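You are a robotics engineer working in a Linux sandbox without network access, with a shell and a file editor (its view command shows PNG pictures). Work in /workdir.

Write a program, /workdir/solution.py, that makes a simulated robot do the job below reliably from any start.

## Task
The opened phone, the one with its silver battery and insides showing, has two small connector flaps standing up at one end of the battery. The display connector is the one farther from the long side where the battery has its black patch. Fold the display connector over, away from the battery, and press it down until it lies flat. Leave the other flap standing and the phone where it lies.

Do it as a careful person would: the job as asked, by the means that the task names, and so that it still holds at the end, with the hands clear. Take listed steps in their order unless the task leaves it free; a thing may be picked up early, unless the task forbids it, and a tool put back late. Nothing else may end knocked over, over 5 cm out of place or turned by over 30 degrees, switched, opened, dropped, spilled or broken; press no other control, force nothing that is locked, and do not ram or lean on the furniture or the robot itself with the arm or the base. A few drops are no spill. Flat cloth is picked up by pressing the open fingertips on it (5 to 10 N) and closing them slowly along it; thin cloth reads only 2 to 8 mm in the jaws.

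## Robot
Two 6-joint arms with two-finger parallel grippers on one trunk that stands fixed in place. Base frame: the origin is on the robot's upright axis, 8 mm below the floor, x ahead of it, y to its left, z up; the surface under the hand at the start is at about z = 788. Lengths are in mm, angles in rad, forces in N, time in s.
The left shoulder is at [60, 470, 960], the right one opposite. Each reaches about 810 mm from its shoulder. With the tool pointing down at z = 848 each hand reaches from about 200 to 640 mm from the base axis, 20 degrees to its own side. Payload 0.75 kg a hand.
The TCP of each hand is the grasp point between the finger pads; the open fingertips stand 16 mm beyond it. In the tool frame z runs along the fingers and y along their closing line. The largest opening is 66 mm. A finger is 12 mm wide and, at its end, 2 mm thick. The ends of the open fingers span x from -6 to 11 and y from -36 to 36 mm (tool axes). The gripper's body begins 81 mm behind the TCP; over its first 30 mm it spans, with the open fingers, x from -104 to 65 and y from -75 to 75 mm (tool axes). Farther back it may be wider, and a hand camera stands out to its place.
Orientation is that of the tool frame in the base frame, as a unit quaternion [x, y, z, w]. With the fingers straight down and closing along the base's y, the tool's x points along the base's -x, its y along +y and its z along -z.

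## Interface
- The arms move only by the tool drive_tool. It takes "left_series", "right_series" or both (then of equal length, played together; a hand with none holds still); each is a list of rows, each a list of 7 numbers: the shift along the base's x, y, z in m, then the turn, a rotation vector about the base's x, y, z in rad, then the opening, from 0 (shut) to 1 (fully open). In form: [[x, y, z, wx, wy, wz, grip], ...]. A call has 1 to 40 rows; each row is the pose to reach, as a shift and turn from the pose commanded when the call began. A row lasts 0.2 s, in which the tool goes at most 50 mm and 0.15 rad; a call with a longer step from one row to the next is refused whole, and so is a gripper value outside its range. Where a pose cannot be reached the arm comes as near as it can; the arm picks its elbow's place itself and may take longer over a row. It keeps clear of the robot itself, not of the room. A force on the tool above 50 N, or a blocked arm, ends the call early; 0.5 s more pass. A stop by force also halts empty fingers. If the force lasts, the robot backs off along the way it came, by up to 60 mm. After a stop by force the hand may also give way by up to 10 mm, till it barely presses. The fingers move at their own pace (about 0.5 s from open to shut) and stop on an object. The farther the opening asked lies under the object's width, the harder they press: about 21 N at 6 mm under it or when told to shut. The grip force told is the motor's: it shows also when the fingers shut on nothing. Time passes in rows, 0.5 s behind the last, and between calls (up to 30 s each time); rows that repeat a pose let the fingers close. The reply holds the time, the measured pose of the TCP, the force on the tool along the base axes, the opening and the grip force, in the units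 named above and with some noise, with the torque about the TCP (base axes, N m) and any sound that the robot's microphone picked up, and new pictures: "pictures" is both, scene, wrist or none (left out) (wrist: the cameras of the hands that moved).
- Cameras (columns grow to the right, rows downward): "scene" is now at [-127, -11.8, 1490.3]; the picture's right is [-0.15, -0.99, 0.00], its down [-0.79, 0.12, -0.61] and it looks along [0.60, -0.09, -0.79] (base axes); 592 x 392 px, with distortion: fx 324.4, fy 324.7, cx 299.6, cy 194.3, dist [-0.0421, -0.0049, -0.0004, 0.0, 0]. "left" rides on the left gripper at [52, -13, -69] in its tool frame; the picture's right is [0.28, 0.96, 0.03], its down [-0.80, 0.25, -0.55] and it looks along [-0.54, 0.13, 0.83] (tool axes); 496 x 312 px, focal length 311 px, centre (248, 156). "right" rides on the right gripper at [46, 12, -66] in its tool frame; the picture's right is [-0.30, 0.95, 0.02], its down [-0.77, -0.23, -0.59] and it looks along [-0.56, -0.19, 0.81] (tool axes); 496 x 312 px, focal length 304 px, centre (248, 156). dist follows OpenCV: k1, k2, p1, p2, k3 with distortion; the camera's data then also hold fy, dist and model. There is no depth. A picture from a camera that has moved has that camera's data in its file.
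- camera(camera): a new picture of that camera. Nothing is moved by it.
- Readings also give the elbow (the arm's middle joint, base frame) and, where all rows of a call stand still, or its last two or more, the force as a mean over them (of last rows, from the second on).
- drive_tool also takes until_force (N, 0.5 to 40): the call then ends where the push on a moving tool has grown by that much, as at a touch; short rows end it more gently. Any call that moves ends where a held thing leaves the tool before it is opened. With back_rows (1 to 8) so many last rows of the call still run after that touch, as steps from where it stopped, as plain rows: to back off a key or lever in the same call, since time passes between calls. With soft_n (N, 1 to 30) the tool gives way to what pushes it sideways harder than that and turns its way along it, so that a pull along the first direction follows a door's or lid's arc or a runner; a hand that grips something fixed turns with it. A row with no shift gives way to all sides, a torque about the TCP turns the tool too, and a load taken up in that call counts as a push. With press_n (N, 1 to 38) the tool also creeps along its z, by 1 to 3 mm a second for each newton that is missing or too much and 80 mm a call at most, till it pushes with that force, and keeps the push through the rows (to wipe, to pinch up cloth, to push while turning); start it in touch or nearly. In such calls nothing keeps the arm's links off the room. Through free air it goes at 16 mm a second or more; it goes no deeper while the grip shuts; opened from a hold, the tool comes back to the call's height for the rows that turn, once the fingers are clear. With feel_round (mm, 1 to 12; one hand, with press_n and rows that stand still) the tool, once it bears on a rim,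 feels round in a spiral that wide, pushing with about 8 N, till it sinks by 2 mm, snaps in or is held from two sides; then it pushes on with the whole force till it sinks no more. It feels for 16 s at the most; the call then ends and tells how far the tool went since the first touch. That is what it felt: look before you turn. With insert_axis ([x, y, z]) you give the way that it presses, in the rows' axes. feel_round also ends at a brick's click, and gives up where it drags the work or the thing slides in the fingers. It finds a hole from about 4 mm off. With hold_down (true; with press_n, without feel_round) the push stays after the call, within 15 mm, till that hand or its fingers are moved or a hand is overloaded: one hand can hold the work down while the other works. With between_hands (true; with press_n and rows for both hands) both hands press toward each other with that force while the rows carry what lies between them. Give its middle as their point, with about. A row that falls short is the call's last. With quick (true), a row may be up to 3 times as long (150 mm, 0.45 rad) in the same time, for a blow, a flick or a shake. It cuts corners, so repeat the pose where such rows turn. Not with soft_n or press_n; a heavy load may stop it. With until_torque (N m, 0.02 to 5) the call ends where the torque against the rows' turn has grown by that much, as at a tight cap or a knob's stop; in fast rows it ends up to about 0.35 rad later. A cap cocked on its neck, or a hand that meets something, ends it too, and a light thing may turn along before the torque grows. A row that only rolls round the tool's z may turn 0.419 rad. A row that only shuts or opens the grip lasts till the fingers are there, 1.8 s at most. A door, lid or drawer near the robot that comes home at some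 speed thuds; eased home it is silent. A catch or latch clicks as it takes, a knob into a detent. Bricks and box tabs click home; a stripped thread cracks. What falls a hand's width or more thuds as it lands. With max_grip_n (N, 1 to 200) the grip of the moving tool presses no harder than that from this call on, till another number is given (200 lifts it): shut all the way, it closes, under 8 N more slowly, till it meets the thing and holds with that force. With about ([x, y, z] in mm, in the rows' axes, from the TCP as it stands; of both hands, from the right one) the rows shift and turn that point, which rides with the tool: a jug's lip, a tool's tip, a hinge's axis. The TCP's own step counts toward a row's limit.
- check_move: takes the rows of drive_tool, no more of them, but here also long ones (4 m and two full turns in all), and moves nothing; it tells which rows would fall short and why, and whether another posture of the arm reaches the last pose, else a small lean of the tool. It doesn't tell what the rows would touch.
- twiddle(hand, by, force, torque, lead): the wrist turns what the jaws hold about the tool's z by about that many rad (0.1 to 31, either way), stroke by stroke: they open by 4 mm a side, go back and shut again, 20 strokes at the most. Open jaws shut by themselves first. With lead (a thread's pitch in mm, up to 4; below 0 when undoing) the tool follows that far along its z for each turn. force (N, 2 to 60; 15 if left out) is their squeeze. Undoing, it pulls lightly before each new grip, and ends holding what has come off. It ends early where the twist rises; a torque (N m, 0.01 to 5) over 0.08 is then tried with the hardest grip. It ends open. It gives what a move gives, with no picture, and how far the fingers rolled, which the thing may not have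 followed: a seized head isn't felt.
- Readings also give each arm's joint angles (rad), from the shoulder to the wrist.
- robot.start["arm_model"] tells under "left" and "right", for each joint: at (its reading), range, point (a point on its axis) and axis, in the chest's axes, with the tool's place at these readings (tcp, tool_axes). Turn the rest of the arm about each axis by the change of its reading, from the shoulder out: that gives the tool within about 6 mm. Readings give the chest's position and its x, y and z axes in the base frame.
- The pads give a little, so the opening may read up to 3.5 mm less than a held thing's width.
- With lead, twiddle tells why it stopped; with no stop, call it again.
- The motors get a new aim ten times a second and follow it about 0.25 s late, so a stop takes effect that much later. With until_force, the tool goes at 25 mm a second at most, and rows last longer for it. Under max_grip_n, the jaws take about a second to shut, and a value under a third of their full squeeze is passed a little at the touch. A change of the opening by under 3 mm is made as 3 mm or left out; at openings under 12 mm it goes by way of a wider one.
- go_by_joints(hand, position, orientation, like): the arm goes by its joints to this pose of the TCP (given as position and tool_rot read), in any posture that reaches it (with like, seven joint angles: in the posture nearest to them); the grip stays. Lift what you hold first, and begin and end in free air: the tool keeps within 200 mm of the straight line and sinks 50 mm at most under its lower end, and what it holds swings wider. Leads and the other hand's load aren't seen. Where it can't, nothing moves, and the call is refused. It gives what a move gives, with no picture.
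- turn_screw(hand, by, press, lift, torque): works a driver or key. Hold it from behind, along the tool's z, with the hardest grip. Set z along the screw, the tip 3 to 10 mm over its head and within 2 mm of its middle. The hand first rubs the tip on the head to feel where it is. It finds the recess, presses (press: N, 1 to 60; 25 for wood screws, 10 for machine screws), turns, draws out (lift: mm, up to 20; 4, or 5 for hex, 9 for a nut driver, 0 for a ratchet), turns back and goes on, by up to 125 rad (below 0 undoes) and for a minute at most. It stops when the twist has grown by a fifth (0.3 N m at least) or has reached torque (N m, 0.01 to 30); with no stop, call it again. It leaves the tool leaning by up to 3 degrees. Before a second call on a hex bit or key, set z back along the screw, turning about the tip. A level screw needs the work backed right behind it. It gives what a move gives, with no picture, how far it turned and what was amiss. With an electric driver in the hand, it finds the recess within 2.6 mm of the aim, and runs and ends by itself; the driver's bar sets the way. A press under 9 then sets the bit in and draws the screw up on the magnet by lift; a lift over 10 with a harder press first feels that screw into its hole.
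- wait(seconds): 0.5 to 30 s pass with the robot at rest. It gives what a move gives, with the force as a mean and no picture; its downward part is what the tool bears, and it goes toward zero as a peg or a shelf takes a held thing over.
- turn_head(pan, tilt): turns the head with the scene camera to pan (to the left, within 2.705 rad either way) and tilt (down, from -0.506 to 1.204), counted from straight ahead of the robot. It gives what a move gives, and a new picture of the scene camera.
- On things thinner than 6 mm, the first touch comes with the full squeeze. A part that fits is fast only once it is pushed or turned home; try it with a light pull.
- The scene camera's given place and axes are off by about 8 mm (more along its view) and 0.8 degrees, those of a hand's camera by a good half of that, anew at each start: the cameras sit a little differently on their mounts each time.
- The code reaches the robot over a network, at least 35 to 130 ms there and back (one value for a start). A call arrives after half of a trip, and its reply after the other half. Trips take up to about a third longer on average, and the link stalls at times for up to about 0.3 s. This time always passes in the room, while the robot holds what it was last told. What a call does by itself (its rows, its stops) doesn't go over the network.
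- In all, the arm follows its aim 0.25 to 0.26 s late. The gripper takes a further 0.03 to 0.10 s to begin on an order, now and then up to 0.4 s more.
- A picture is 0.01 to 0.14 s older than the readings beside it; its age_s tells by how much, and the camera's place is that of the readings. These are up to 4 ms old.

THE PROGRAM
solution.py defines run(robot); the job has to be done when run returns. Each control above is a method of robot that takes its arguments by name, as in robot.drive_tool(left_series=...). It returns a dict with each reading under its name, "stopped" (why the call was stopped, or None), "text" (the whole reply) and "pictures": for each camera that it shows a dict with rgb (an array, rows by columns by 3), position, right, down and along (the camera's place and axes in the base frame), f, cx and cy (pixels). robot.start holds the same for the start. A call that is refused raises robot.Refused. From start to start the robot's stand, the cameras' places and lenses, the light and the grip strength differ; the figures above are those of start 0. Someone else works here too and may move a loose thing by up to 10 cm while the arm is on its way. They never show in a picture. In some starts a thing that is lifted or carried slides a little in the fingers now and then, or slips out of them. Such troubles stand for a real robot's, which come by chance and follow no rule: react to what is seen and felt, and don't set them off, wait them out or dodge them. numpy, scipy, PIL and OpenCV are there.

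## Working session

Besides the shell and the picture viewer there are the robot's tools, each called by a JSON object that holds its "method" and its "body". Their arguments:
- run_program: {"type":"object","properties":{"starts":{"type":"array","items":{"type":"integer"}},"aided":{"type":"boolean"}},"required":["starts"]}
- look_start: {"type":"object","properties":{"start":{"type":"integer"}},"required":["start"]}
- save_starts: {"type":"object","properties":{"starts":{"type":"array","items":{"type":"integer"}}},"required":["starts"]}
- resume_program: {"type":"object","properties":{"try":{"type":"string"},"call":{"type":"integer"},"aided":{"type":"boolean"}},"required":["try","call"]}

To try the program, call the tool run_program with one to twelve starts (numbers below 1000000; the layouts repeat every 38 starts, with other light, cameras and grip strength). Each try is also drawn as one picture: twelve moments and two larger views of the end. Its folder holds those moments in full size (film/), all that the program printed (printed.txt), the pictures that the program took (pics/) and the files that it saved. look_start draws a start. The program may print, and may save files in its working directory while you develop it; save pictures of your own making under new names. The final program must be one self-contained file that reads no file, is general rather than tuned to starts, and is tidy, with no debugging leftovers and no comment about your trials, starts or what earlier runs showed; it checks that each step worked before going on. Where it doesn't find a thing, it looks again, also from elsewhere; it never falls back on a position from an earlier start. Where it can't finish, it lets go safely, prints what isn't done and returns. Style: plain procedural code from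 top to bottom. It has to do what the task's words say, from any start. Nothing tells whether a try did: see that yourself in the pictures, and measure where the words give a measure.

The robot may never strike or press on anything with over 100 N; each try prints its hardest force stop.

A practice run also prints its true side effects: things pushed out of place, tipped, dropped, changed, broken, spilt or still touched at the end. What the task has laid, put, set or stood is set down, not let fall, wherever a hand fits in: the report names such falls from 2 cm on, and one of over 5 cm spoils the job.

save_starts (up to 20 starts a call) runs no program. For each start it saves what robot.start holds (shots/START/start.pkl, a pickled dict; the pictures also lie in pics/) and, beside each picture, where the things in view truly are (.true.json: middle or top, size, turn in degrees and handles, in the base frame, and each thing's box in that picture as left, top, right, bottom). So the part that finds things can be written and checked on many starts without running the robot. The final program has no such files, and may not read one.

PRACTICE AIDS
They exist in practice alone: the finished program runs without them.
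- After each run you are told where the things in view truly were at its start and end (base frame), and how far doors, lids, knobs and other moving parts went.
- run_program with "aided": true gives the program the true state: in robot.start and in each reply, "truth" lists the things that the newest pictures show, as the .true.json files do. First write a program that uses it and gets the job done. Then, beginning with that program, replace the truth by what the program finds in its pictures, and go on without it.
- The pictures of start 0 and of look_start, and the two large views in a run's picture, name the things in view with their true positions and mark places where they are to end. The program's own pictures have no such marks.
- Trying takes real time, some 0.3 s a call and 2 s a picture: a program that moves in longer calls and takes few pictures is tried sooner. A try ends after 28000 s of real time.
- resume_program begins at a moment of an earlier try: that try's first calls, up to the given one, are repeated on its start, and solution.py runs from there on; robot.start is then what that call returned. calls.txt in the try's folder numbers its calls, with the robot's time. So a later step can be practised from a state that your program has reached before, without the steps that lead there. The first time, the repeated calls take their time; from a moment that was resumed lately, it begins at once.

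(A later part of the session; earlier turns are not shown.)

{"method": "run_program", "body": {"starts": [0,1,13,25,37,10,27,18]}}

```text
start 0: the program ran to its end; ended at 90 s after 34 calls; force stops 0; side effects: none; picture: runs/008_start0/film.png
truly, at the start (base frame, mm): display connector middle [467.0, 12.0, 802.0], turned to 96.0 degrees (shut 0.0, open 100.0); phone battery middle [471.0, -29.0, 796.0], turned -95.0 degrees; steel tweezers middle [499.0, -176.0, 795.0], turned 13.0 degrees; steel tweezers leg middle [500.0, -182.0, 795.0], turned to -0.0 degrees (shut 0.0, open 5.0); grey precision screwdriver middle [460.0, -220.0, 799.0], turned -174.0 degrees; opened phone middle [473.0, -9.0, 794.0], turned -95.0 degrees; phone power key middle [437.0, 13.0, 795.0], slid to -0.0 (shut 0.0, open 1.0); grey screwdriver swivel cap middle [513.0, -215.0, 800.0], turned to 0.0 degrees (shut 0.0, open 360.0); pink precision screwdriver middle [484.0, -241.0, 798.0], turned 176.0 degrees; phone volume key middle [439.0, 40.0, 795.0], slid to -0.0 (shut 0.0, open 1.0); silicone repair mat middle [549.0, -81.0, 790.0], turned -93.0 degrees; rubber band middle [533.0, -205.0, 792.0]; metal spudger middle [507.0, -234.0, 792.0], turned -175.0 degrees; main board middle [478.0, 40.0, 795.0], turned -93.0 degrees; cleaning toothbrush middle [474.0, -265.0, 800.0], turned -5.0 degrees; sim tray middle [568.0, -60.0, 793.0], turned -78.0 degrees
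truly, at the end (base frame, mm): display connector middle [468.0, 18.0, 796.0], turned to -0.0 degrees (shut 0.0, open 100.0); battery connector middle [497.0, 9.0, 802.0], turned to 96.0 degrees (shut 0.0, open 100.0); phone power key middle [437.0, 13.0, 795.0], slid to -0.0 (shut 0.0, open 1.0); phone battery middle [471.0, -29.0, 796.0], turned -95.0 degrees; opened phone middle [473.0, -9.0, 794.0], turned -95.0 degrees; phone volume key middle [440.0, 40.0, 795.0], slid to -0.0 (shut 0.0, open 1.0); main board middle [478.0, 40.0, 795.0], turned -94.0 degrees; pry card middle [459.0, 97.0, 791.0], turned -13.0 degrees; board cover middle [569.0, -2.0, 793.0], turned -94.0 degrees; phone back cover middle [570.0, -48.0, 792.0], turned -95.0 degrees; sim tray middle [568.0, -60.0, 793.0], turned -78.0 degrees; taped camera module middle [468.0, 194.0, 907.0], turned -3.0 degrees; silicone repair mat middle [549.0, -81.0, 790.0], turned -93.0 degrees; blue sticker middle [421.0, 200.0, 877.0], turned -3.0 degrees; lens sticker strip middle [517.0, 195.0, 871.0], turned -3.0 degrees; wooden-handled pry stick middle [603.0, 102.0, 795.0], turned -6.0 degrees
truly, parts that move: display connector turns from 0 (shut) to 100 (open) degrees: 96 at the start, -0 to 96 on the way, -0 at the end; steel tweezers leg turns from 0 (shut) to 5 (open) degrees: -0 at the start, -0 to -0 on the way, -0 at the end; phone power key slides from 0 (shut) to 1 (open) mm: -0 at the start, -0 to -0 on the way, -0 at the end; grey screwdriver swivel cap turns from 0 (shut) to 360 (open) degrees: 0 at the start, 0 to 0 on the way, 0 at the end; phone volume key slides from 0 (shut) to 1 (open) mm: -0 at the start, -0 to -0 on the way, -0 at the end; battery connector turns from 0 (shut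) to 100 (open) degrees: 96 at the start, 96 to 96 on the way, 96 at the end
Backing off: the fingers did not keep to their way.
Backing off: the fingers did not keep to their way.
The display connector is seen at about 6 degrees; click heard: True.
Done: the display connector is folded over and pressed flat.

start 1: the program ran to its end; ended at 39 s after 14 calls; force stops 0; side effects: none; picture: runs/008_start1/film.png
truly, at the start (base frame, mm): display connector middle [403.0, 74.0, 803.0], turned to 96.0 degrees (shut 0.0, open 100.0); carded battery middle [461.0, 384.0, 953.0], turned -98.0 degrees; green display box middle [485.0, 329.0, 905.0], turned -87.0 degrees; green display box middle [485.0, 330.0, 863.0], turned -87.0 degrees; taped camera module middle [386.0, 256.0, 909.0], turned 3.0 degrees; lens sticker strip middle [433.0, 261.0, 872.0], turned 3.0 degrees; green display box middle [485.0, 331.0, 822.0], turned -87.0 degrees; touch panel box middle [461.0, 443.0, 799.0], turned -87.0 degrees; display box middle [474.0, 336.0, 795.0], turned -87.0 degrees; blue sticker middle [337.0, 257.0, 878.0], turned 3.0 degrees; phone battery middle [412.0, 34.0, 797.0], turned -89.0 degrees; steel tweezers middle [455.0, -109.0, 796.0], turned 19.0 degrees; opened phone middle [411.0, 54.0, 795.0], turned -89.0 degrees; phone power key middle [373.0, 72.0, 796.0], slid to -0.0 (shut 0.0, open 1.0); steel tweezers leg middle [457.0, -115.0, 796.0], turned to -0.0 degrees (shut 0.0, open 5.0); grey precision screwdriver middle [421.0, -158.0, 800.0], turned -168.0 degrees
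truly, at the end (base frame, mm): display connector middle [403.0, 80.0, 797.0], turned to -0.0 degrees (shut 0.0, open 100.0); carded battery middle [461.0, 384.0, 953.0], turned -98.0 degrees; green display box middle [485.0, 329.0, 905.0], turned -87.0 degrees; battery connector middle [433.0, 74.0, 803.0], turned to 96.0 degrees (shut 0.0, open 100.0); green display box middle [485.0, 330.0, 863.0], turned -87.0 degrees; phone power key middle [373.0, 72.0, 796.0], slid to -0.0 (shut 0.0, open 1.0); phone battery middle [412.0, 34.0, 797.0], turned -89.0 degrees; opened phone middle [411.0, 54.0, 795.0], turned -89.0 degrees; phone volume key middle [373.0, 99.0, 796.0], slid to -0.0 (shut 0.0, open 1.0); main board middle [411.0, 103.0, 796.0], turned -87.0 degrees; taped camera module middle [386.0, 256.0, 909.0], turned 3.0 degrees; pry card middle [386.0, 158.0, 792.0], turned -7.0 degrees; lens sticker strip middle [433.0, 261.0, 872.0], turned 3.0 degrees; board cover middle [506.0, 71.0, 795.0], turned -88.0 degrees; green display box middle [485.0, 331.0, 822.0], turned -87.0 degrees; phone back cover middle [513.0, 25.0, 793.0], turned -89.0 degrees
truly, parts that move: display connector turns from 0 (shut) to 100 (open) degrees: 96 at the start, -0 to 96 on the way, -0 at the end; phone power key slides from 0 (shut) to 1 (open) mm: -0 at the start, -0 to -0 on the way, -0 at the end; steel tweezers leg turns from 0 (shut) to 5 (open) degrees: -0 at the start, -0 to -0 on the way, -0 at the end; battery connector turns from 0 (shut) to 100 (open) degrees: 96 at the start, 96 to 96 on the way, 96 at the end; phone volume key slides from 0 (shut) to 1 (open) mm: -0 at the start, -0 to -0 on the way, -0 at the end
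The display connector is seen at about 6 degrees; click heard: True.
Done: the display connector is folded over and pressed flat.

start 13: the program ran to its end; ended at 43 s after 17 calls; force stops 0; side effects: none; picture: runs/008_start13/film.png
truly, at the start (base frame, mm): display connector middle [410.0, 4.0, 794.0], turned to 99.8 degrees (shut 0.0, open 100.0); taped camera module middle [418.0, 187.0, 900.0], turned -5.0 degrees; blue sticker middle [370.0, 195.0, 869.0], turned -5.0 degrees; lens sticker strip middle [466.0, 186.0, 863.0], turned -5.0 degrees; pry card middle [405.0, 90.0, 783.0], turned -15.0 degrees; phone volume key middle [383.0, 33.0, 787.0], slid to -0.0 (shut 0.0, open 1.0); phone power key middle [380.0, 7.0, 787.0], slid to -0.0 (shut 0.0, open 1.0); main board middle [422.0, 32.0, 787.0], turned -96.0 degrees; battery connector middle [439.0, 1.0, 794.0], turned to 96.0 degrees (shut 0.0, open 100.0); green display box middle [526.0, 245.0, 889.0], turned -95.0 degrees; grey precision screwdriver middle [394.0, -227.0, 791.0], turned -176.0 degrees; steel tweezers middle [435.0, -184.0, 787.0], turned 11.0 degrees; soldering iron middle [311.0, -350.0, 854.0], turned -179.0 degrees; opened phone middle [415.0, -16.0, 786.0], turned -97.0 degrees; steel tweezers leg middle [436.0, -190.0, 787.0], turned to -0.0 degrees (shut 0.0, open 5.0); phone battery middle [412.0, -36.0, 788.0], turned -97.0 degrees
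truly, at the end (base frame, mm): display connector middle [410.0, 11.0, 788.0], turned to -0.0 degrees (shut 0.0, open 100.0); battery connector middle [439.0, 0.0, 794.0], turned to 96.0 degrees (shut 0.0, open 100.0); phone power key middle [380.0, 7.0, 787.0], slid to -0.0 (shut 0.0, open 1.0); phone battery middle [412.0, -37.0, 788.0], turned -97.0 degrees; opened phone middle [415.0, -17.0, 786.0], turned -97.0 degrees; main board middle [421.0, 32.0, 787.0], turned -95.0 degrees; phone volume key middle [383.0, 33.0, 787.0], slid to -0.0 (shut 0.0, open 1.0); taped camera module middle [418.0, 187.0, 900.0], turned -5.0 degrees; blue sticker middle [370.0, 195.0, 869.0], turned -5.0 degrees; pry card middle [405.0, 90.0, 783.0], turned -15.0 degrees; board cover middle [511.0, -13.0, 786.0], turned -96.0 degrees; phone back cover middle [511.0, -59.0, 785.0], turned -97.0 degrees; sim tray middle [508.0, -71.0, 786.0], turned -80.0 degrees; silicone repair mat middle [489.0, -91.0, 783.0], turned -95.0 degrees; lens sticker strip middle [466.0, 186.0, 863.0], turned -5.0 degrees; wooden-handled pry stick middle [549.0, 90.0, 788.0], turned -8.0 degrees
truly, parts that move: display connector turns from 0 (shut) to 100 (open) degrees: 99.8 at the start, -0 to 99.8 on the way, -0 at the end; phone volume key slides from 0 (shut) to 1 (open) mm: -0 at the start, -0 to -0 on the way, -0 at the end; phone power key slides from 0 (shut) to 1 (open) mm: -0 at the start, -0 to -0 on the way, -0 at the end; battery connector turns from 0 (shut) to 100 (open) degrees: 96 at the start, 96 to 96 on the way, 96 at the end; steel tweezers leg turns from 0 (shut) to 5 (open) degrees: -0 at the start, -0 to -0 on the way, -0 at the end
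The display connector is seen at about 6 degrees; click heard: True.
Done: the display connector is folded over and pressed flat.

start 25: the program ran to its end; ended at 178 s after 64 calls; force stops 0; side effects: none; picture: runs/008_start25/film.png
truly, at the start (base frame, mm): display connector middle [411.0, -20.0, 788.0], turned to 98.4 degrees (shut 0.0, open 100.0); taped camera module middle [406.0, 162.0, 894.0], turned -1.0 degrees; lens sticker strip middle [455.0, 165.0, 857.0], turned -1.0 degrees; carded battery middle [507.0, 290.0, 939.0], turned -78.0 degrees; green display box middle [510.0, 229.0, 888.0], turned -91.0 degrees; green display box middle [510.0, 229.0, 848.0], turned -91.0 degrees; green display box middle [510.0, 230.0, 807.0], turned -91.0 degrees; pry card middle [400.0, 65.0, 777.0], turned -11.0 degrees; display box middle [500.0, 236.0, 780.0], turned -91.0 degrees; screen protector pack middle [519.0, 120.0, 787.0], turned -90.0 degrees; main board middle [421.0, 9.0, 781.0], turned -91.0 degrees; wooden-handled pry stick middle [544.0, 75.0, 781.0], turned -4.0 degrees; touch panel box middle [494.0, 344.0, 785.0], turned -91.0 degrees; steel tweezers middle [450.0, -206.0, 781.0], turned 15.0 degrees; soldering iron middle [339.0, -381.0, 848.0], turned -174.0 degrees; grey precision screwdriver middle [413.0, -252.0, 785.0], turned -172.0 degrees
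truly, at the end (base frame, mm): display connector middle [412.0, -14.0, 782.0], turned to -0.0 degrees (shut 0.0, open 100.0); taped camera module middle [406.0, 162.0, 894.0], turned -1.0 degrees; lens sticker strip middle [455.0, 165.0, 857.0], turned -1.0 degrees; carded battery middle [507.0, 290.0, 939.0], turned -78.0 degrees; green display box middle [510.0, 229.0, 888.0], turned -91.0 degrees; green display box middle [510.0, 229.0, 848.0], turned -91.0 degrees; green display box middle [510.0, 230.0, 807.0], turned -91.0 degrees; pry card middle [400.0, 65.0, 777.0], turned -11.0 degrees; display box middle [500.0, 236.0, 780.0], turned -91.0 degrees; screen protector pack middle [519.0, 120.0, 787.0], turned -90.0 degrees; main board middle [421.0, 9.0, 781.0], turned -91.0 degrees; wooden-handled pry stick middle [544.0, 75.0, 781.0], turned -4.0 degrees; touch panel box middle [494.0, 344.0, 785.0], turned -91.0 degrees; flux pen middle [558.0, 75.0, 789.0], turned -3.0 degrees; soldering iron middle [339.0, -381.0, 848.0], turned -174.0 degrees; battery connector middle [441.0, -22.0, 788.0], turned to 96.0 degrees (shut 0.0, open 100.0)
truly, parts that move: display connector turns from 0 (shut) to 100 (open) degrees: 98.4 at the start, -0 to 98.4 on the way, -0 at the end; battery connector turns from 0 (shut) to 100 (open) degrees: 96 at the start, 96 to 96 on the way, 96 at the end; steel tweezers leg turns from 0 (shut) to 5 (open) degrees: -0 at the start, -0 to -0 on the way, -0 at the end; phone power key slides from 0 (shut) to 1 (open) mm: -0 at the start, -0 to -0 on the way, -0 at the end
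The display connector is seen at about 98 degrees; click heard: True.
Backing off: the display connector does not lie flat.
Backing off: the fingers did not keep to their way.
The display connector is seen at about 98 degrees; click heard: True.
Backing off: the display connector does not lie flat.
The display connector is seen at about 98 degrees; click heard: True.
Backing off: the display connector does not lie flat.
The display connector is seen at about 98 degrees; click heard: True.
Backing off: the display connector does not lie flat.
Not done: the display connector is not known to be pressed flat, as the display connector does not lie flat.

start 37: the program ran to its end; ended at 184 s after 69 calls; force stops 0; side effects: none; picture: runs/008_start37/film.png
truly, at the start (base frame, mm): display connector middle [404.0, -55.0, 800.0], turned to 93.6 degrees (shut 0.0, open 100.0); taped camera module middle [408.0, 127.0, 905.0], turned -4.0 degrees; blue sticker middle [360.0, 134.0, 875.0], turned -4.0 degrees; lens sticker strip middle [456.0, 127.0, 869.0], turned -4.0 degrees; green display box middle [515.0, 188.0, 899.0], turned -94.0 degrees; carded battery middle [512.0, 263.0, 950.0], turned -85.0 degrees; green display box middle [515.0, 188.0, 859.0], turned -94.0 degrees; pry card middle [397.0, 30.0, 789.0], turned -14.0 degrees; phone volume key middle [377.0, -27.0, 793.0], slid to -0.0 (shut 0.0, open 1.0); green display box middle [515.0, 189.0, 818.0], turned -94.0 degrees; main board middle [415.0, -28.0, 793.0], turned -94.0 degrees; phone battery middle [407.0, -96.0, 794.0], turned -96.0 degrees; phone power key middle [374.0, -54.0, 793.0], slid to -0.0 (shut 0.0, open 1.0); screen protector pack middle [518.0,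 79.0, 799.0], turned -93.0 degrees; display box middle [505.0, 196.0, 792.0], turned -94.0 degrees; steel tweezers middle [433.0, -244.0, 793.0], turned 12.0 degrees
truly, at the end (base frame, mm): display connector middle [404.0, -49.0, 794.0], turned to -0.0 degrees (shut 0.0, open 100.0); taped camera module middle [408.0, 127.0, 905.0], turned -4.0 degrees; blue sticker middle [360.0, 134.0, 875.0], turned -4.0 degrees; lens sticker strip middle [456.0, 127.0, 869.0], turned -4.0 degrees; green display box middle [515.0, 188.0, 899.0], turned -94.0 degrees; carded battery middle [512.0, 263.0, 950.0], turned -85.0 degrees; green display box middle [515.0, 188.0, 859.0], turned -94.0 degrees; pry card middle [397.0, 30.0, 789.0], turned -14.0 degrees; phone volume key middle [377.0, -27.0, 793.0], slid to -0.0 (shut 0.0, open 1.0); green display box middle [515.0, 189.0, 818.0], turned -94.0 degrees; main board middle [415.0, -27.0, 793.0], turned -94.0 degrees; phone power key middle [374.0, -54.0, 793.0], slid to -0.0 (shut 0.0, open 1.0); screen protector pack middle [518.0, 79.0, 799.0], turned -93.0 degrees; display box middle [505.0, 196.0, 792.0], turned -94.0 degrees; phone battery middle [407.0, -96.0, 794.0], turned -96.0 degrees; battery connector middle [433.0, -59.0, 800.0], turned to 96.0 degrees (shut 0.0, open 100.0)
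truly, parts that move: display connector turns from 0 (shut) to 100 (open) degrees: 93.6 at the start, -0 to 93.6 on the way, -0 at the end; phone volume key slides from 0 (shut) to 1 (open) mm: -0 at the start, -0 to -0 on the way, -0 at the end; phone power key slides from 0 (shut) to 1 (open) mm: -0 at the start, -0 to -0 on the way, -0 at the end; battery connector turns from 0 (shut) to 100 (open) degrees: 96 at the start, 96 to 96 on the way, 96 at the end; steel tweezers leg turns from 0 (shut) to 5 (open) degrees: -0 at the start, -0 to -0 on the way, -0 at the end
The display connector is seen at about 100 degrees; click heard: True.
Backing off: the display connector does not lie flat.
The display connector is seen at about 98 degrees; click heard: True.
Backing off: the display connector does not lie flat.
The display connector is seen at about 98 degrees; click heard: True.
Backing off: the display connector does not lie flat.
The display connector is seen at about 98 degrees; click heard: True.
Backing off: the display connector does not lie flat.
The display connector is seen at about 98 degrees; click heard: True.
Backing off: the display connector does not lie flat.
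Not done: the display connector is not known to be pressed flat, as the display connector does not lie flat.

start 10: the program ran to its end; ended at 71 s after 25 calls; force stops 0; side effects: none; picture: runs/008_start10/film.png
truly, at the start (base frame, mm): display connector middle [426.0, 75.0, 793.0], turned to 62.1 degrees (shut 0.0, open 100.0); carded battery middle [484.0, 400.0, 944.0], turned -106.0 degrees; green display box middle [491.0, 331.0, 890.0], turned -83.0 degrees; taped camera module middle [397.0, 252.0, 899.0], turned 6.0 degrees; green display box middle [491.0, 332.0, 851.0], turned -83.0 degrees; lens sticker strip middle [444.0, 260.0, 863.0], turned 6.0 degrees; blue sticker middle [349.0, 250.0, 869.0], turned 6.0 degrees; green display box middle [491.0, 332.0, 811.0], turned -84.0 degrees; display box middle [480.0, 337.0, 785.0], turned -84.0 degrees; touch panel box middle [460.0, 443.0, 790.0], turned -84.0 degrees; screen protector pack middle [514.0, 225.0, 793.0], turned -82.0 degrees; soldering iron middle [401.0, -296.0, 853.0], turned -167.0 degrees; grey precision screwdriver middle [458.0, -159.0, 791.0], turned -165.0 degrees; wooden-handled pry stick middle [545.0, 183.0, 786.0], turned 4.0 degrees; steel tweezers middle [489.0, -108.0, 786.0], turned 23.0 degrees; flux pen middle [559.0, 185.0, 794.0], turned 5.0 degrees
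truly, at the end (base frame, mm): display connector middle [426.0, 79.0, 787.0], turned to -0.0 degrees (shut 0.0, open 100.0); carded battery middle [484.0, 400.0, 944.0], turned -106.0 degrees; green display box middle [491.0, 331.0, 890.0], turned -83.0 degrees; battery connector middle [456.0, 74.0, 793.0], turned to 96.0 degrees (shut 0.0, open 100.0); phone power key middle [397.0, 69.0, 786.0], slid to -0.0 (shut 0.0, open 1.0); phone battery middle [437.0, 33.0, 787.0], turned -86.0 degrees; opened phone middle [436.0, 53.0, 785.0], turned -86.0 degrees; phone volume key middle [395.0, 95.0, 786.0], slid to -0.0 (shut 0.0, open 1.0); main board middle [432.0, 102.0, 786.0], turned -84.0 degrees; taped camera module middle [397.0, 252.0, 899.0], turned 6.0 degrees; pry card middle [404.0, 154.0, 783.0], turned -4.0 degrees; green display box middle [491.0, 332.0, 851.0], turned -83.0 degrees; lens sticker strip middle [444.0, 260.0, 863.0], turned 6.0 degrees; board cover middle [529.0, 75.0, 785.0], turned -85.0 degrees; phone back cover middle [538.0, 30.0, 784.0], turned -85.0 degrees; sim tray middle [538.0, 18.0, 785.0], turned -69.0 degrees
truly, parts that move: display connector turns from 0 (shut) to 100 (open) degrees: 62.1 at the start, -0 to 62.1 on the way, -0 at the end; phone power key slides from 0 (shut) to 1 (open) mm: -0 at the start, -0 to -0 on the way, -0 at the end; battery connector turns from 0 (shut) to 100 (open) degrees: 96 at the start, 96 to 96 on the way, 96 at the end; phone volume key slides from 0 (shut) to 1 (open) mm: -0 at the start, -0 to -0 on the way, -0 at the end
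Backing off: the fingers did not keep to their way.
The display connector is seen at about 6 degrees; click heard: True.
Done: the display connector is folded over and pressed flat.

start 27: the program ran to its end; ended at 42 s after 16 calls; force stops 0; side effects: none; picture: runs/008_start27/film.png
truly, at the start (base frame, mm): display connector middle [456.0, 42.0, 802.0], turned to 46.2 degrees (shut 0.0, open 100.0); taped camera module middle [427.0, 218.0, 910.0], turned 6.0 degrees; lens sticker strip middle [475.0, 227.0, 874.0], turned 6.0 degrees; carded battery middle [494.0, 352.0, 955.0], turned -138.0 degrees; green display box middle [521.0, 298.0, 900.0], turned -83.0 degrees; green display box middle [521.0, 298.0, 861.0], turned -83.0 degrees; pry card middle [435.0, 120.0, 793.0], turned -4.0 degrees; green display box middle [521.0, 299.0, 822.0], turned -84.0 degrees; soldering iron middle [433.0, -330.0, 864.0], turned -167.0 degrees; display box middle [510.0, 304.0, 796.0], turned -84.0 degrees; phone volume key middle [425.0, 61.0, 797.0], slid to -0.0 (shut 0.0, open 1.0); screen protector pack middle [544.0, 192.0, 804.0], turned -82.0 degrees; main board middle [463.0, 68.0, 797.0], turned -84.0 degrees; grey precision screwdriver middle [489.0, -192.0, 801.0], turned -164.0 degrees; phone power key middle [427.0, 34.0, 797.0], slid to -0.0 (shut 0.0, open 1.0); steel tweezers middle [520.0, -141.0, 797.0], turned 23.0 degrees
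truly, at the end (base frame, mm): display connector middle [456.0, 44.0, 798.0], turned to -0.0 degrees (shut 0.0, open 100.0); battery connector middle [487.0, 40.0, 804.0], turned to 96.0 degrees (shut 0.0, open 100.0); phone power key middle [427.0, 34.0, 797.0], slid to -0.0 (shut 0.0, open 1.0); phone battery middle [468.0, -2.0, 798.0], turned -86.0 degrees; opened phone middle [466.0, 19.0, 796.0], turned -86.0 degrees; phone volume key middle [425.0, 60.0, 797.0], slid to -0.0 (shut 0.0, open 1.0); main board middle [463.0, 68.0, 797.0], turned -84.0 degrees; taped camera module middle [427.0, 218.0, 910.0], turned 6.0 degrees; pry card middle [435.0, 120.0, 793.0], turned -4.0 degrees; board cover middle [560.0, 42.0, 796.0], turned -85.0 degrees; phone back cover middle [569.0, -4.0, 795.0], turned -85.0 degrees; silicone repair mat middle [554.0, -39.0, 793.0], turned -84.0 degrees; lens sticker strip middle [475.0, 227.0, 874.0], turned 6.0 degrees; carded battery middle [494.0, 352.0, 955.0], turned -138.0 degrees; wooden-handled pry stick middle [576.0, 150.0, 798.0], turned 4.0 degrees; phone middle frame middle [612.0, -32.0, 807.0], turned -85.0 degrees
truly, parts that move: display connector turns from 0 (shut) to 100 (open) degrees: 46.2 at the start, -0 to 46.2 on the way, -0 at the end; phone volume key slides from 0 (shut) to 1 (open) mm: -0 at the start, -0 to -0 on the way, -0 at the end; phone power key slides from 0 (shut) to 1 (open) mm: -0 at the start, -0 to -0 on the way, -0 at the end; battery connector turns from 0 (shut) to 100 (open) degrees: 96 at the start, 96 to 96 on the way, 96 at the end; steel tweezers leg turns from 0 (shut) to 5 (open) degrees: -0 at the start, -0 to -0 on the way, -0 at the end
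The display connector is seen at about 6 degrees; click heard: True.
Done: the display connector is folded over and pressed flat.

start 18: the program ran to its end; ended at 38 s after 15 calls; force stops 0; side effects: none; picture: runs/008_start18/film.png
truly, at the start (base frame, mm): display connector middle [468.0, 28.0, 804.0], turned to 79.2 degrees (shut 0.0, open 100.0); blue sticker middle [400.0, 208.0, 879.0], turned 4.0 degrees; taped camera module middle [448.0, 207.0, 910.0], turned 4.0 degrees; lens sticker strip middle [496.0, 214.0, 873.0], turned 4.0 degrees; green display box middle [547.0, 282.0, 903.0], turned -86.0 degrees; pry card middle [450.0, 110.0, 793.0], turned -6.0 degrees; carded battery middle [542.0, 344.0, 955.0], turned -145.0 degrees; green display box middle [546.0, 283.0, 863.0], turned -86.0 degrees; phone volume key middle [438.0, 50.0, 797.0], slid to -0.0 (shut 0.0, open 1.0); green display box middle [546.0, 284.0, 823.0], turned -86.0 degrees; main board middle [476.0, 55.0, 797.0], turned -87.0 degrees; phone power key middle [439.0, 24.0, 797.0], slid to -0.0 (shut 0.0, open 1.0); screen protector pack middle [564.0, 175.0, 804.0], turned -85.0 degrees; display box middle [535.0, 289.0, 796.0], turned -86.0 degrees; soldering iron middle [426.0, -340.0, 864.0], turned -169.0 degrees; phone battery middle [477.0, -14.0, 798.0], turned -88.0 degrees
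truly, at the end (base frame, mm): display connector middle [468.0, 32.0, 798.0], turned to -0.0 degrees (shut 0.0, open 100.0); blue sticker middle [400.0, 208.0, 879.0], turned 4.0 degrees; taped camera module middle [448.0, 207.0, 910.0], turned 4.0 degrees; battery connector middle [498.0, 27.0, 804.0], turned to 96.0 degrees (shut 0.0, open 100.0); phone power key middle [438.0, 24.0, 797.0], slid to -0.0 (shut 0.0, open 1.0); phone battery middle [477.0, -14.0, 798.0], turned -88.0 degrees; opened phone middle [477.0, 6.0, 796.0], turned -88.0 degrees; phone volume key middle [438.0, 50.0, 797.0], slid to -0.0 (shut 0.0, open 1.0); main board middle [476.0, 55.0, 797.0], turned -87.0 degrees; lens sticker strip middle [496.0, 214.0, 873.0], turned 4.0 degrees; pry card middle [450.0, 110.0, 793.0], turned -6.0 degrees; board cover middle [572.0, 25.0, 796.0], turned -87.0 degrees; phone back cover middle [578.0, -21.0, 795.0], turned -88.0 degrees; sim tray middle [577.0, -33.0, 796.0], turned -71.0 degrees; silicone repair mat middle [562.0, -56.0, 793.0], turned -86.0 degrees; wooden-handled pry stick middle [593.0, 132.0, 798.0], turned 1.0 degrees
truly, parts that move: display connector turns from 0 (shut) to 100 (open) degrees: 79.2 at the start, -0 to 79.2 on the way, -0 at the end; phone volume key slides from 0 (shut) to 1 (open) mm: -0 at the start, -0 to -0 on the way, -0 at the end; phone power key slides from 0 (shut) to 1 (open) mm: -0 at the start, -0 to -0 on the way, -0 at the end; battery connector turns from 0 (shut) to 100 (open) degrees: 96 at the start, 96 to 96 on the way, 96 at the end; steel tweezers leg turns from 0 (shut) to 5 (open) degrees: -0 at the start, -0 to -0 on the way, -0 at the end
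The display connector is seen at about 8 degrees; click heard: True.
Done: the display connector is folded over and pressed flat.
```

```bash
cd /workdir && for s in 0 10 1 13; do echo == $s; cat runs/008_start$s/dev.txt; done
```

```text
== 0
search 0.85 [473.  24. 790.] -6
lean True [ 0. 26.]
mount 1.00 [  4.21 -12.76  85.57]
search 0.58 [465.   2. 790.] 0
#1 [0.73] tip [-20.9 -35.8 128.3] surp [ 1.5 -8.8  4.3] ax [-2.9 -1.4 -2.4] lag [  3 -16  18  -9  -5] Fz -0.5  
lean True [ 0. 26.]
mount 1.00 [  4.21 -12.74  85.55]
#2 [0.67] tip [-16.8 -25.4  70. ] surp [-0.1  0.5 -1.1] ax [-2.7 -1.5 -2.3] lag [ -2 -26  35   3 -13] Fz 2.7  
lean True [ 0. 22.]
#3 [0.62] tip [ -4.3 -15.6  29.4] surp [-0.9  1.4 -1.7] ax [-2.8 -1.  -2.2] lag [ -3 -22  36   9 -17] Fz 0.4  
#4 [0.59] tip [ -0.1 -10.5  16. ] surp [-0.4  0.2 -0.2] ax [-2.8 -1.2 -2.4] lag [ -2 -19  31   3  -8] Fz 3.2  
#5 [0.55] tip [-0.  -7.   8.2] surp [-0.3  0.1  0. ] ax [-3.  -1.3 -2.3] lag [ -2 -22  33  -4  -8] Fz 3.2  
#6 [0.54] tip [-0.9 -1.5  4.4] surp [-0.3 -0.1 -0.2] ax [-2.9 -1.3 -2.4] lag [ -2 -29  52   0 -29] Fz 1.7  
Backing off: the fingers did not keep to their way.
search 0.85 [473.  24. 790.] -6
lean True [ 0. 26.]
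mount 1.00 [  4.2  -12.74  85.55]
search 0.57 [465.   2. 790.] 0
#11 [0.74] tip [-19.6 -34.7 137.6] surp [ 1.6 -8.6  4.6] ax [-2.8 -1.4 -2.5] lag [  4 -20  13 -10  -8] Fz 4.3  
lean True [ 0. 22.]
mount 1.00 [  4.2  -12.73  85.52]
#12 [0.67] tip [-20.3 -27.1  62.6] surp [-1.1  0.8 -2.1] ax [-2.9 -1.4 -2.3] lag [ -2 -19  28   3 -11] Fz -0.6  
lean True [ 0. 26.]
#13 [0.62] tip [  0.3 -15.5  34.5] surp [ 0.8  0.4 -0.2] ax [-2.9 -1.  -2.3] lag [  3 -19  27  -4  -7] Fz 2.9  
#14 [0.58] tip [ -1.6 -11.   16.7] surp [-0.2  0.1 -0.4] ax [-2.9 -1.3 -2.2] lag [  0 -28  45  -2 -22] Fz 3.2  
#15 [0.54] tip [-0.2 -7.8  5.2] surp [ 0.   0.1 -0.6] ax [-2.9 -1.3 -2.2] lag [ -1 -27  46   3 -20] Fz 2.9  
Backing off: the fingers did not keep to their way.
search 0.84 [473.  24. 790.] -6
lean True [ 0. 26.]
mount 1.00 [  4.2  -12.73  85.53]
search 0.59 [465.   2. 790.] 0
#20 [0.74] tip [-21.4 -37.  131.8] surp [ 1.7 -8.6  4.4] ax [-2.9 -1.4 -2.3] lag [  5 -14   5 -14   1] Fz 3.8  
lean True [ 0. 26.]
mount 1.00 [  4.2  -12.74  85.53]
#21 [0.66] tip [-15.9 -23.9  68.8] surp [-0.3  0.2 -1.3] ax [-2.9 -1.5 -2.2] lag [ -1 -17  24   3  -8] Fz 0.0  
lean True [ 0. 26.]
#22 [0.62] tip [ -1.1 -17.7  32.4] surp [-0.1  0.9 -1. ] ax [-2.7 -1.1 -2.2] lag [  0 -25  44   6 -23] Fz 2.4  
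#23 [0.59] tip [ -3.7 -10.9  16.4] surp [-0.2  0.1 -0.1] ax [-2.8 -1.2 -2.3] lag [ -1 -27  47   1 -24] Fz 4.1  
#24 [0.54] tip [ 1.1 -5.9  6.8] surp [-0.3  0.3 -0.1] ax [-2.9 -1.2 -2.2] lag [ -2 -21  35   2 -10] Fz 3.1  
#25 [0.53] tip [-1.1 -0.7  5.9] surp [-0.7 -0.  -0.1] ax [-2.9 -1.3 -2.2] lag [  0 -26  46   1 -26] Fz 2.1  
#26 [0.53] tip [-0.5  5.7  4.9] surp [-0.2  0.2 -0.1] ax [-3.1 -1.3 -2.4] lag [  1 -28  50  -5 -29] Fz 2.3  
#27 [0.52] tip [-1.6  6.7  4. ] surp [-0.1 -0.   0.1] ax [-3.1 -1.5 -2.4] lag [  1 -27  45   3 -26] Fz 3.6  
#28 [0.52] tip [-1.5  6.8  3.4] surp [-0.  -0.1 -0. ] ax [-3.2 -1.5 -2.4] lag [  2 -28  41   4 -24] Fz 5.3  
#29 [0.52] tip [-1.5  6.8  3.3] surp [ 0.   0.  -0.1] ax [-3.2 -1.4 -2.4] lag [  4 -34  44   5 -28] Fz 6.6  
heard 30 click
#30 [0.52] tip [-1.5  6.9  2.4] surp [-0.3  0.1  0.1] ax [-3.2 -1.5 -2.4] lag [  5 -34  39   6 -26] Fz 6.6  click
#33 [0.63] tip [-9.1 -0.4 41.4] surp [ 0.3 -0.6  1. ] ax [-3.  -1.4 -2.4] lag [-2 30 11  1 -6] Fz -4.1  
The display connector is seen at about 6 degrees; click heard: True.
Done: the display connector is folded over and pressed flat.
== 10
search 0.80 [424.  71. 790.] 6
lean True [ 0. 34.]
mount 0.92 [  0.15 -16.88  85.91]
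search 0.71 [429.  67. 775.] 6
#1 [0.75] tip [-28.6 -55.  133.6] surp [ 4.4 -6.8 -2.6] ax [-0.2 -3.4  7.4] lag [  2 -21  23   4 -12] Fz 6.1  
lean True [ 0. 30.]
mount 0.98 [  0.13 -16.86  85.89]
#2 [0.64] tip [-16.3 -25.3  66.7] surp [-1.4  0.5 -2.6] ax [-0.5 -3.   7.6] lag [ -3 -24  44  10 -20] Fz 1.9  
lean True [ 0. 34.]
#3 [0.58] tip [ -4.6 -14.7  31.9] surp [ 0.5  0.6 -0.4] ax [-0.8 -3.1  7.6] lag [  4 -25  53  13 -21] Fz 4.1  
#4 [0.56] tip [  0.1 -11.5  16.9] surp [-0.4  0.7 -0.2] ax [-0.7 -3.2  7.6] lag [ -3 -25  52  18 -16] Fz 4.2  
#5 [0.51] tip [ 1.6 -5.1  8.1] surp [-0.3  0.   0. ] ax [-0.7 -3.2  7.7] lag [ -3 -22  44  16 -21] Fz 3.0  
#6 [0.49] tip [-1.7 -2.3  4. ] surp [-0.2  0.1 -0.3] ax [-0.8 -3.2  7.6] lag [ -5 -24  52  21 -25] Fz 3.3  
Backing off: the fingers did not keep to their way.
search 0.80 [424.  71. 790.] 6
lean True [ 0. 34.]
mount 0.97 [  0.08 -16.84  85.88]
search 0.71 [429.  67. 775.] 6
#11 [0.76] tip [-25.3 -54.6 136.9] surp [ 4.7 -7.  -2.8] ax [-0.5 -3.3  7.4] lag [  1 -16  14   5  -7] Fz 4.9  
lean True [ 0. 30.]
mount 0.98 [  0.07 -16.85  85.89]
#12 [0.64] tip [-19.7 -26.1  63.9] surp [-2.2  0.7 -2.9] ax [-0.8 -2.9  7.7] lag [ -2 -24  50  10 -22] Fz 1.4  
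lean True [ 0. 34.]
#13 [0.59] tip [ -1.6 -15.5  34.7] surp [ 0.7  0.9 -0.1] ax [-1.  -3.1  7.5] lag [  1 -26  52  10 -20] Fz 4.1  
#14 [0.55] tip [ 1.6 -9.1 18.3] surp [-0.4  0.3 -0.5] ax [-1.  -3.1  7.4] lag [ -5 -20  38  18 -16] Fz 4.6  
#15 [0.52] tip [-0.4 -8.2  6.1] surp [ 0.2  0.2 -0.3] ax [-1.1 -3.2  7.4] lag [ -5 -25  47  16 -19] Fz 4.3  
#16 [0.48] tip [-2.6 -0.8  4.6] surp [-0.7 -0.3  0.3] ax [-0.9 -3.1  7.5] lag [ -4 -27  58  20 -32] Fz 3.4  
#17 [0.46] tip [-1.   6.1  5.3] surp [-0.3  0.3 -0.1] ax [-1.  -3.1  7.4] lag [ -3 -28  58  15 -29] Fz 3.0  
#18 [0.45] tip [-1.2  5.8  3.9] surp [-0.  -0.2  0.2] ax [-0.9 -3.   7.5] lag [ -2 -30  59  18 -31] Fz 4.7  
#19 [0.45] tip [-1.2  6.   3.3] surp [-0.1 -0.1 -0.1] ax [-0.9 -3.   7.5] lag [ -2 -35  63  21 -36] Fz 4.9  
#20 [0.45] tip [-1.2  6.   3.1] surp [-0.1 -0.  -0.1] ax [-0.9 -3.   7.4] lag [ -2 -36  56  18 -29] Fz 7.5  
heard 21 click
#21 [0.45] tip [-1.2  6.1  2.5] surp [-0.1  0.1  0. ] ax [-1.  -2.9  7.4] lag [ -1 -39  55  19 -29] Fz 8.1  click
#24 [0.58, 0.58, 0.58, 0.58, 0.58, 0.58, 0.58, 0.58, 0.58, 0.58, 0.58, 0.58, 0.58, 0.58, 0.58] tip [-9.7  0.5 40.1] surp [ 0.  -1.3  0.5] ax [-0.9 -3.   7.4] lag [ -3  28  26  13 -16] Fz -4.6  
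The display connector is seen at about 6 degrees; click heard: True.
Done: the display connector is folded over and pressed flat.
== 1
search 0.83 [393.  78. 790.] 0
lean True [ 0. 26.]
mount 0.88 [ 1.03  0.5  95.87]
search 0.78 [405.  66. 790.] 0
#1 [0.75] tip [-43.  -42.4 122.1] surp [-4.  -1.1 -2.3] ax [-0.3  2.2  1.4] lag [  2 -20  12  -3   0] Fz 4.0  
lean True [ 0. 30.]
mount 1.00 [ 1.04  0.51 95.88]
#2 [0.65] tip [-15.6 -25.1  67.5] surp [-0.1 -1.2 -1.9] ax [-0.1  1.9  1.4] lag [  4 -26  41   4 -23] Fz 0.2  
lean True [ 0. 30.]
#3 [0.58] tip [ -3.5 -15.9  32.1] surp [-0.   0.7 -1. ] ax [-0.1  2.2  1.3] lag [  5 -29  49   8 -26] Fz 2.6  
#4 [0.56] tip [  0.6 -12.4  16.4] surp [ 0.1  0.1 -0.2] ax [-0.1  2.3  1.3] lag [  2 -26  43   8 -15] Fz 4.1  
#5 [0.51] tip [-1.  -7.   6.5] surp [-0.1  0.2 -0.1] ax [-0.3  2.2  1.2] lag [ -2 -25  42   5 -11] Fz 3.8  
#6 [0.48] tip [ 0.2 -0.4  5.2] surp [-0.2  0.3  0.1] ax [-0.2  2.1  1.3] lag [ -4 -28  53  18 -29] Fz 2.4  
#7 [0.48] tip [0.9 6.4 5.1] surp [-0.1  0.   0.1] ax [-0.2  2.   1.4] lag [ -4 -24  46  13 -28] Fz 2.1  
#8 [0.47] tip [-0.1  6.6  4. ] surp [ 0.1  0.4 -0.1] ax [-0.3  2.   1.4] lag [ -3 -26  44  10 -28] Fz 3.4  
#9 [0.48] tip [-0.2  6.7  3.2] surp [-0.1  0.   0. ] ax [-0.3  2.   1.3] lag [ -2 -30  47  13 -36] Fz 4.1  
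heard 10 click
#10 [0.47] tip [-0.7  6.2  2.5] surp [-0.1 -0.2  0.1] ax [-0.3  2.   1.3] lag [ -3 -30  41  16 -31] Fz 4.0  click
#13 [0.6] tip [-8.8  0.7 40.5] surp [ 0.2 -0.3  0.7] ax [-0.3  2.   1.4] lag [-4 28 15  3 -9] Fz -3.5  
The display connector is seen at about 6 degrees; click heard: True.
Done: the display connector is folded over and pressed flat.
== 13
search 0.83 [404.   6. 790.] -6
lean True [ 0. 22.]
mount 1.00 [ -2.29  -8.89 106.74]
search 0.77 [410.   3. 790.] -6
#1 [0.79] tip [-32.1 -49.9 124.6] surp [ 0.2 -0.1  1.2] ax [ 2.1  2.1 -6.6] lag [  5 -14   5 -11  -2] Fz 5.6  
lean True [ 0. 22.]
mount 1.00 [ -2.28  -8.88 106.76]
#2 [0.71] tip [-17.6 -26.3  65.8] surp [-2.  -0.2 -1.7] ax [ 2.3  1.9 -6.9] lag [  4 -16  32  -4 -17] Fz 0.9  
lean True [ 0. 22.]
#3 [0.62] tip [ -2.6 -16.7  33. ] surp [-0.3  0.3 -1. ] ax [ 2.3  2.1 -6.9] lag [  1 -15  29   1  -7] Fz 3.7  
#4 [0.6] tip [ -1.9 -11.4  16. ] surp [-0.2 -0.  -0.2] ax [ 2.1  2.  -7.2] lag [ -1 -16  32  -3  -7] Fz 3.1  
#5 [0.59] tip [ 0.8 -5.5  7.2] surp [-0.2  0.2  0. ] ax [ 2.1  2.2 -7.2] lag [ -1 -16  32   0 -14] Fz 3.3  
#6 [0.57] tip [-0.4 -1.3  6. ] surp [ 0.1 -0.1 -0. ] ax [ 2.1  2.1 -7.2] lag [ -3 -21  45  12 -31] Fz 1.9  
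#7 [0.54] tip [-0.   6.1  4.2] surp [ 0.  -0.1 -0.1] ax [ 1.9  2.1 -7.1] lag [ -1 -13  30   0 -16] Fz 3.2  
#8 [0.54] tip [-0.1  6.1  3.8] surp [ 0.1  0.  -0.1] ax [ 2.   2.1 -7.1] lag [ -1 -16  30   1 -19] Fz 3.6  
#9 [0.54] tip [-0.1  6.1  3.6] surp [0.  0.1 0.2] ax [ 1.9  2.1 -7.1] lag [ -1 -20  31   3 -22] Fz 4.5  
#10 [0.54] tip [0.  6.5 3.6] surp [ 0.  -0.  -0.1] ax [ 2.   2.1 -7.1] lag [ -1 -23  30   6 -24] Fz 6.8  
#11 [0.54] tip [-0.   6.4  3.5] surp [-0.1  0.   0.1] ax [ 1.9  2.1 -7.1] lag [ -1 -25  27   5 -24] Fz 5.1  
#12 [0.54] tip [-0.   6.4  3.3] surp [ 0.1  0.1 -0. ] ax [ 1.9  2.2 -7.1] lag [  0 -28  25   4 -23] Fz 7.4  
heard 13 click
#13 [0.54] tip [-0.1  6.3  2.7] surp [ 0.1  0.1 -0.1] ax [ 1.9  2.2 -7.1] lag [  0 -31  25   6 -26] Fz 6.4  click
#16 [0.65] tip [-9.9  1.8 40.7] surp [0.1 0.1 0.2] ax [ 2.   2.  -6.9] lag [-1 33  6 -5 -3] Fz -3.9  
The display connector is seen at about 6 degrees; click heard: True.
Done: the display connector is folded over and pressed flat.
```

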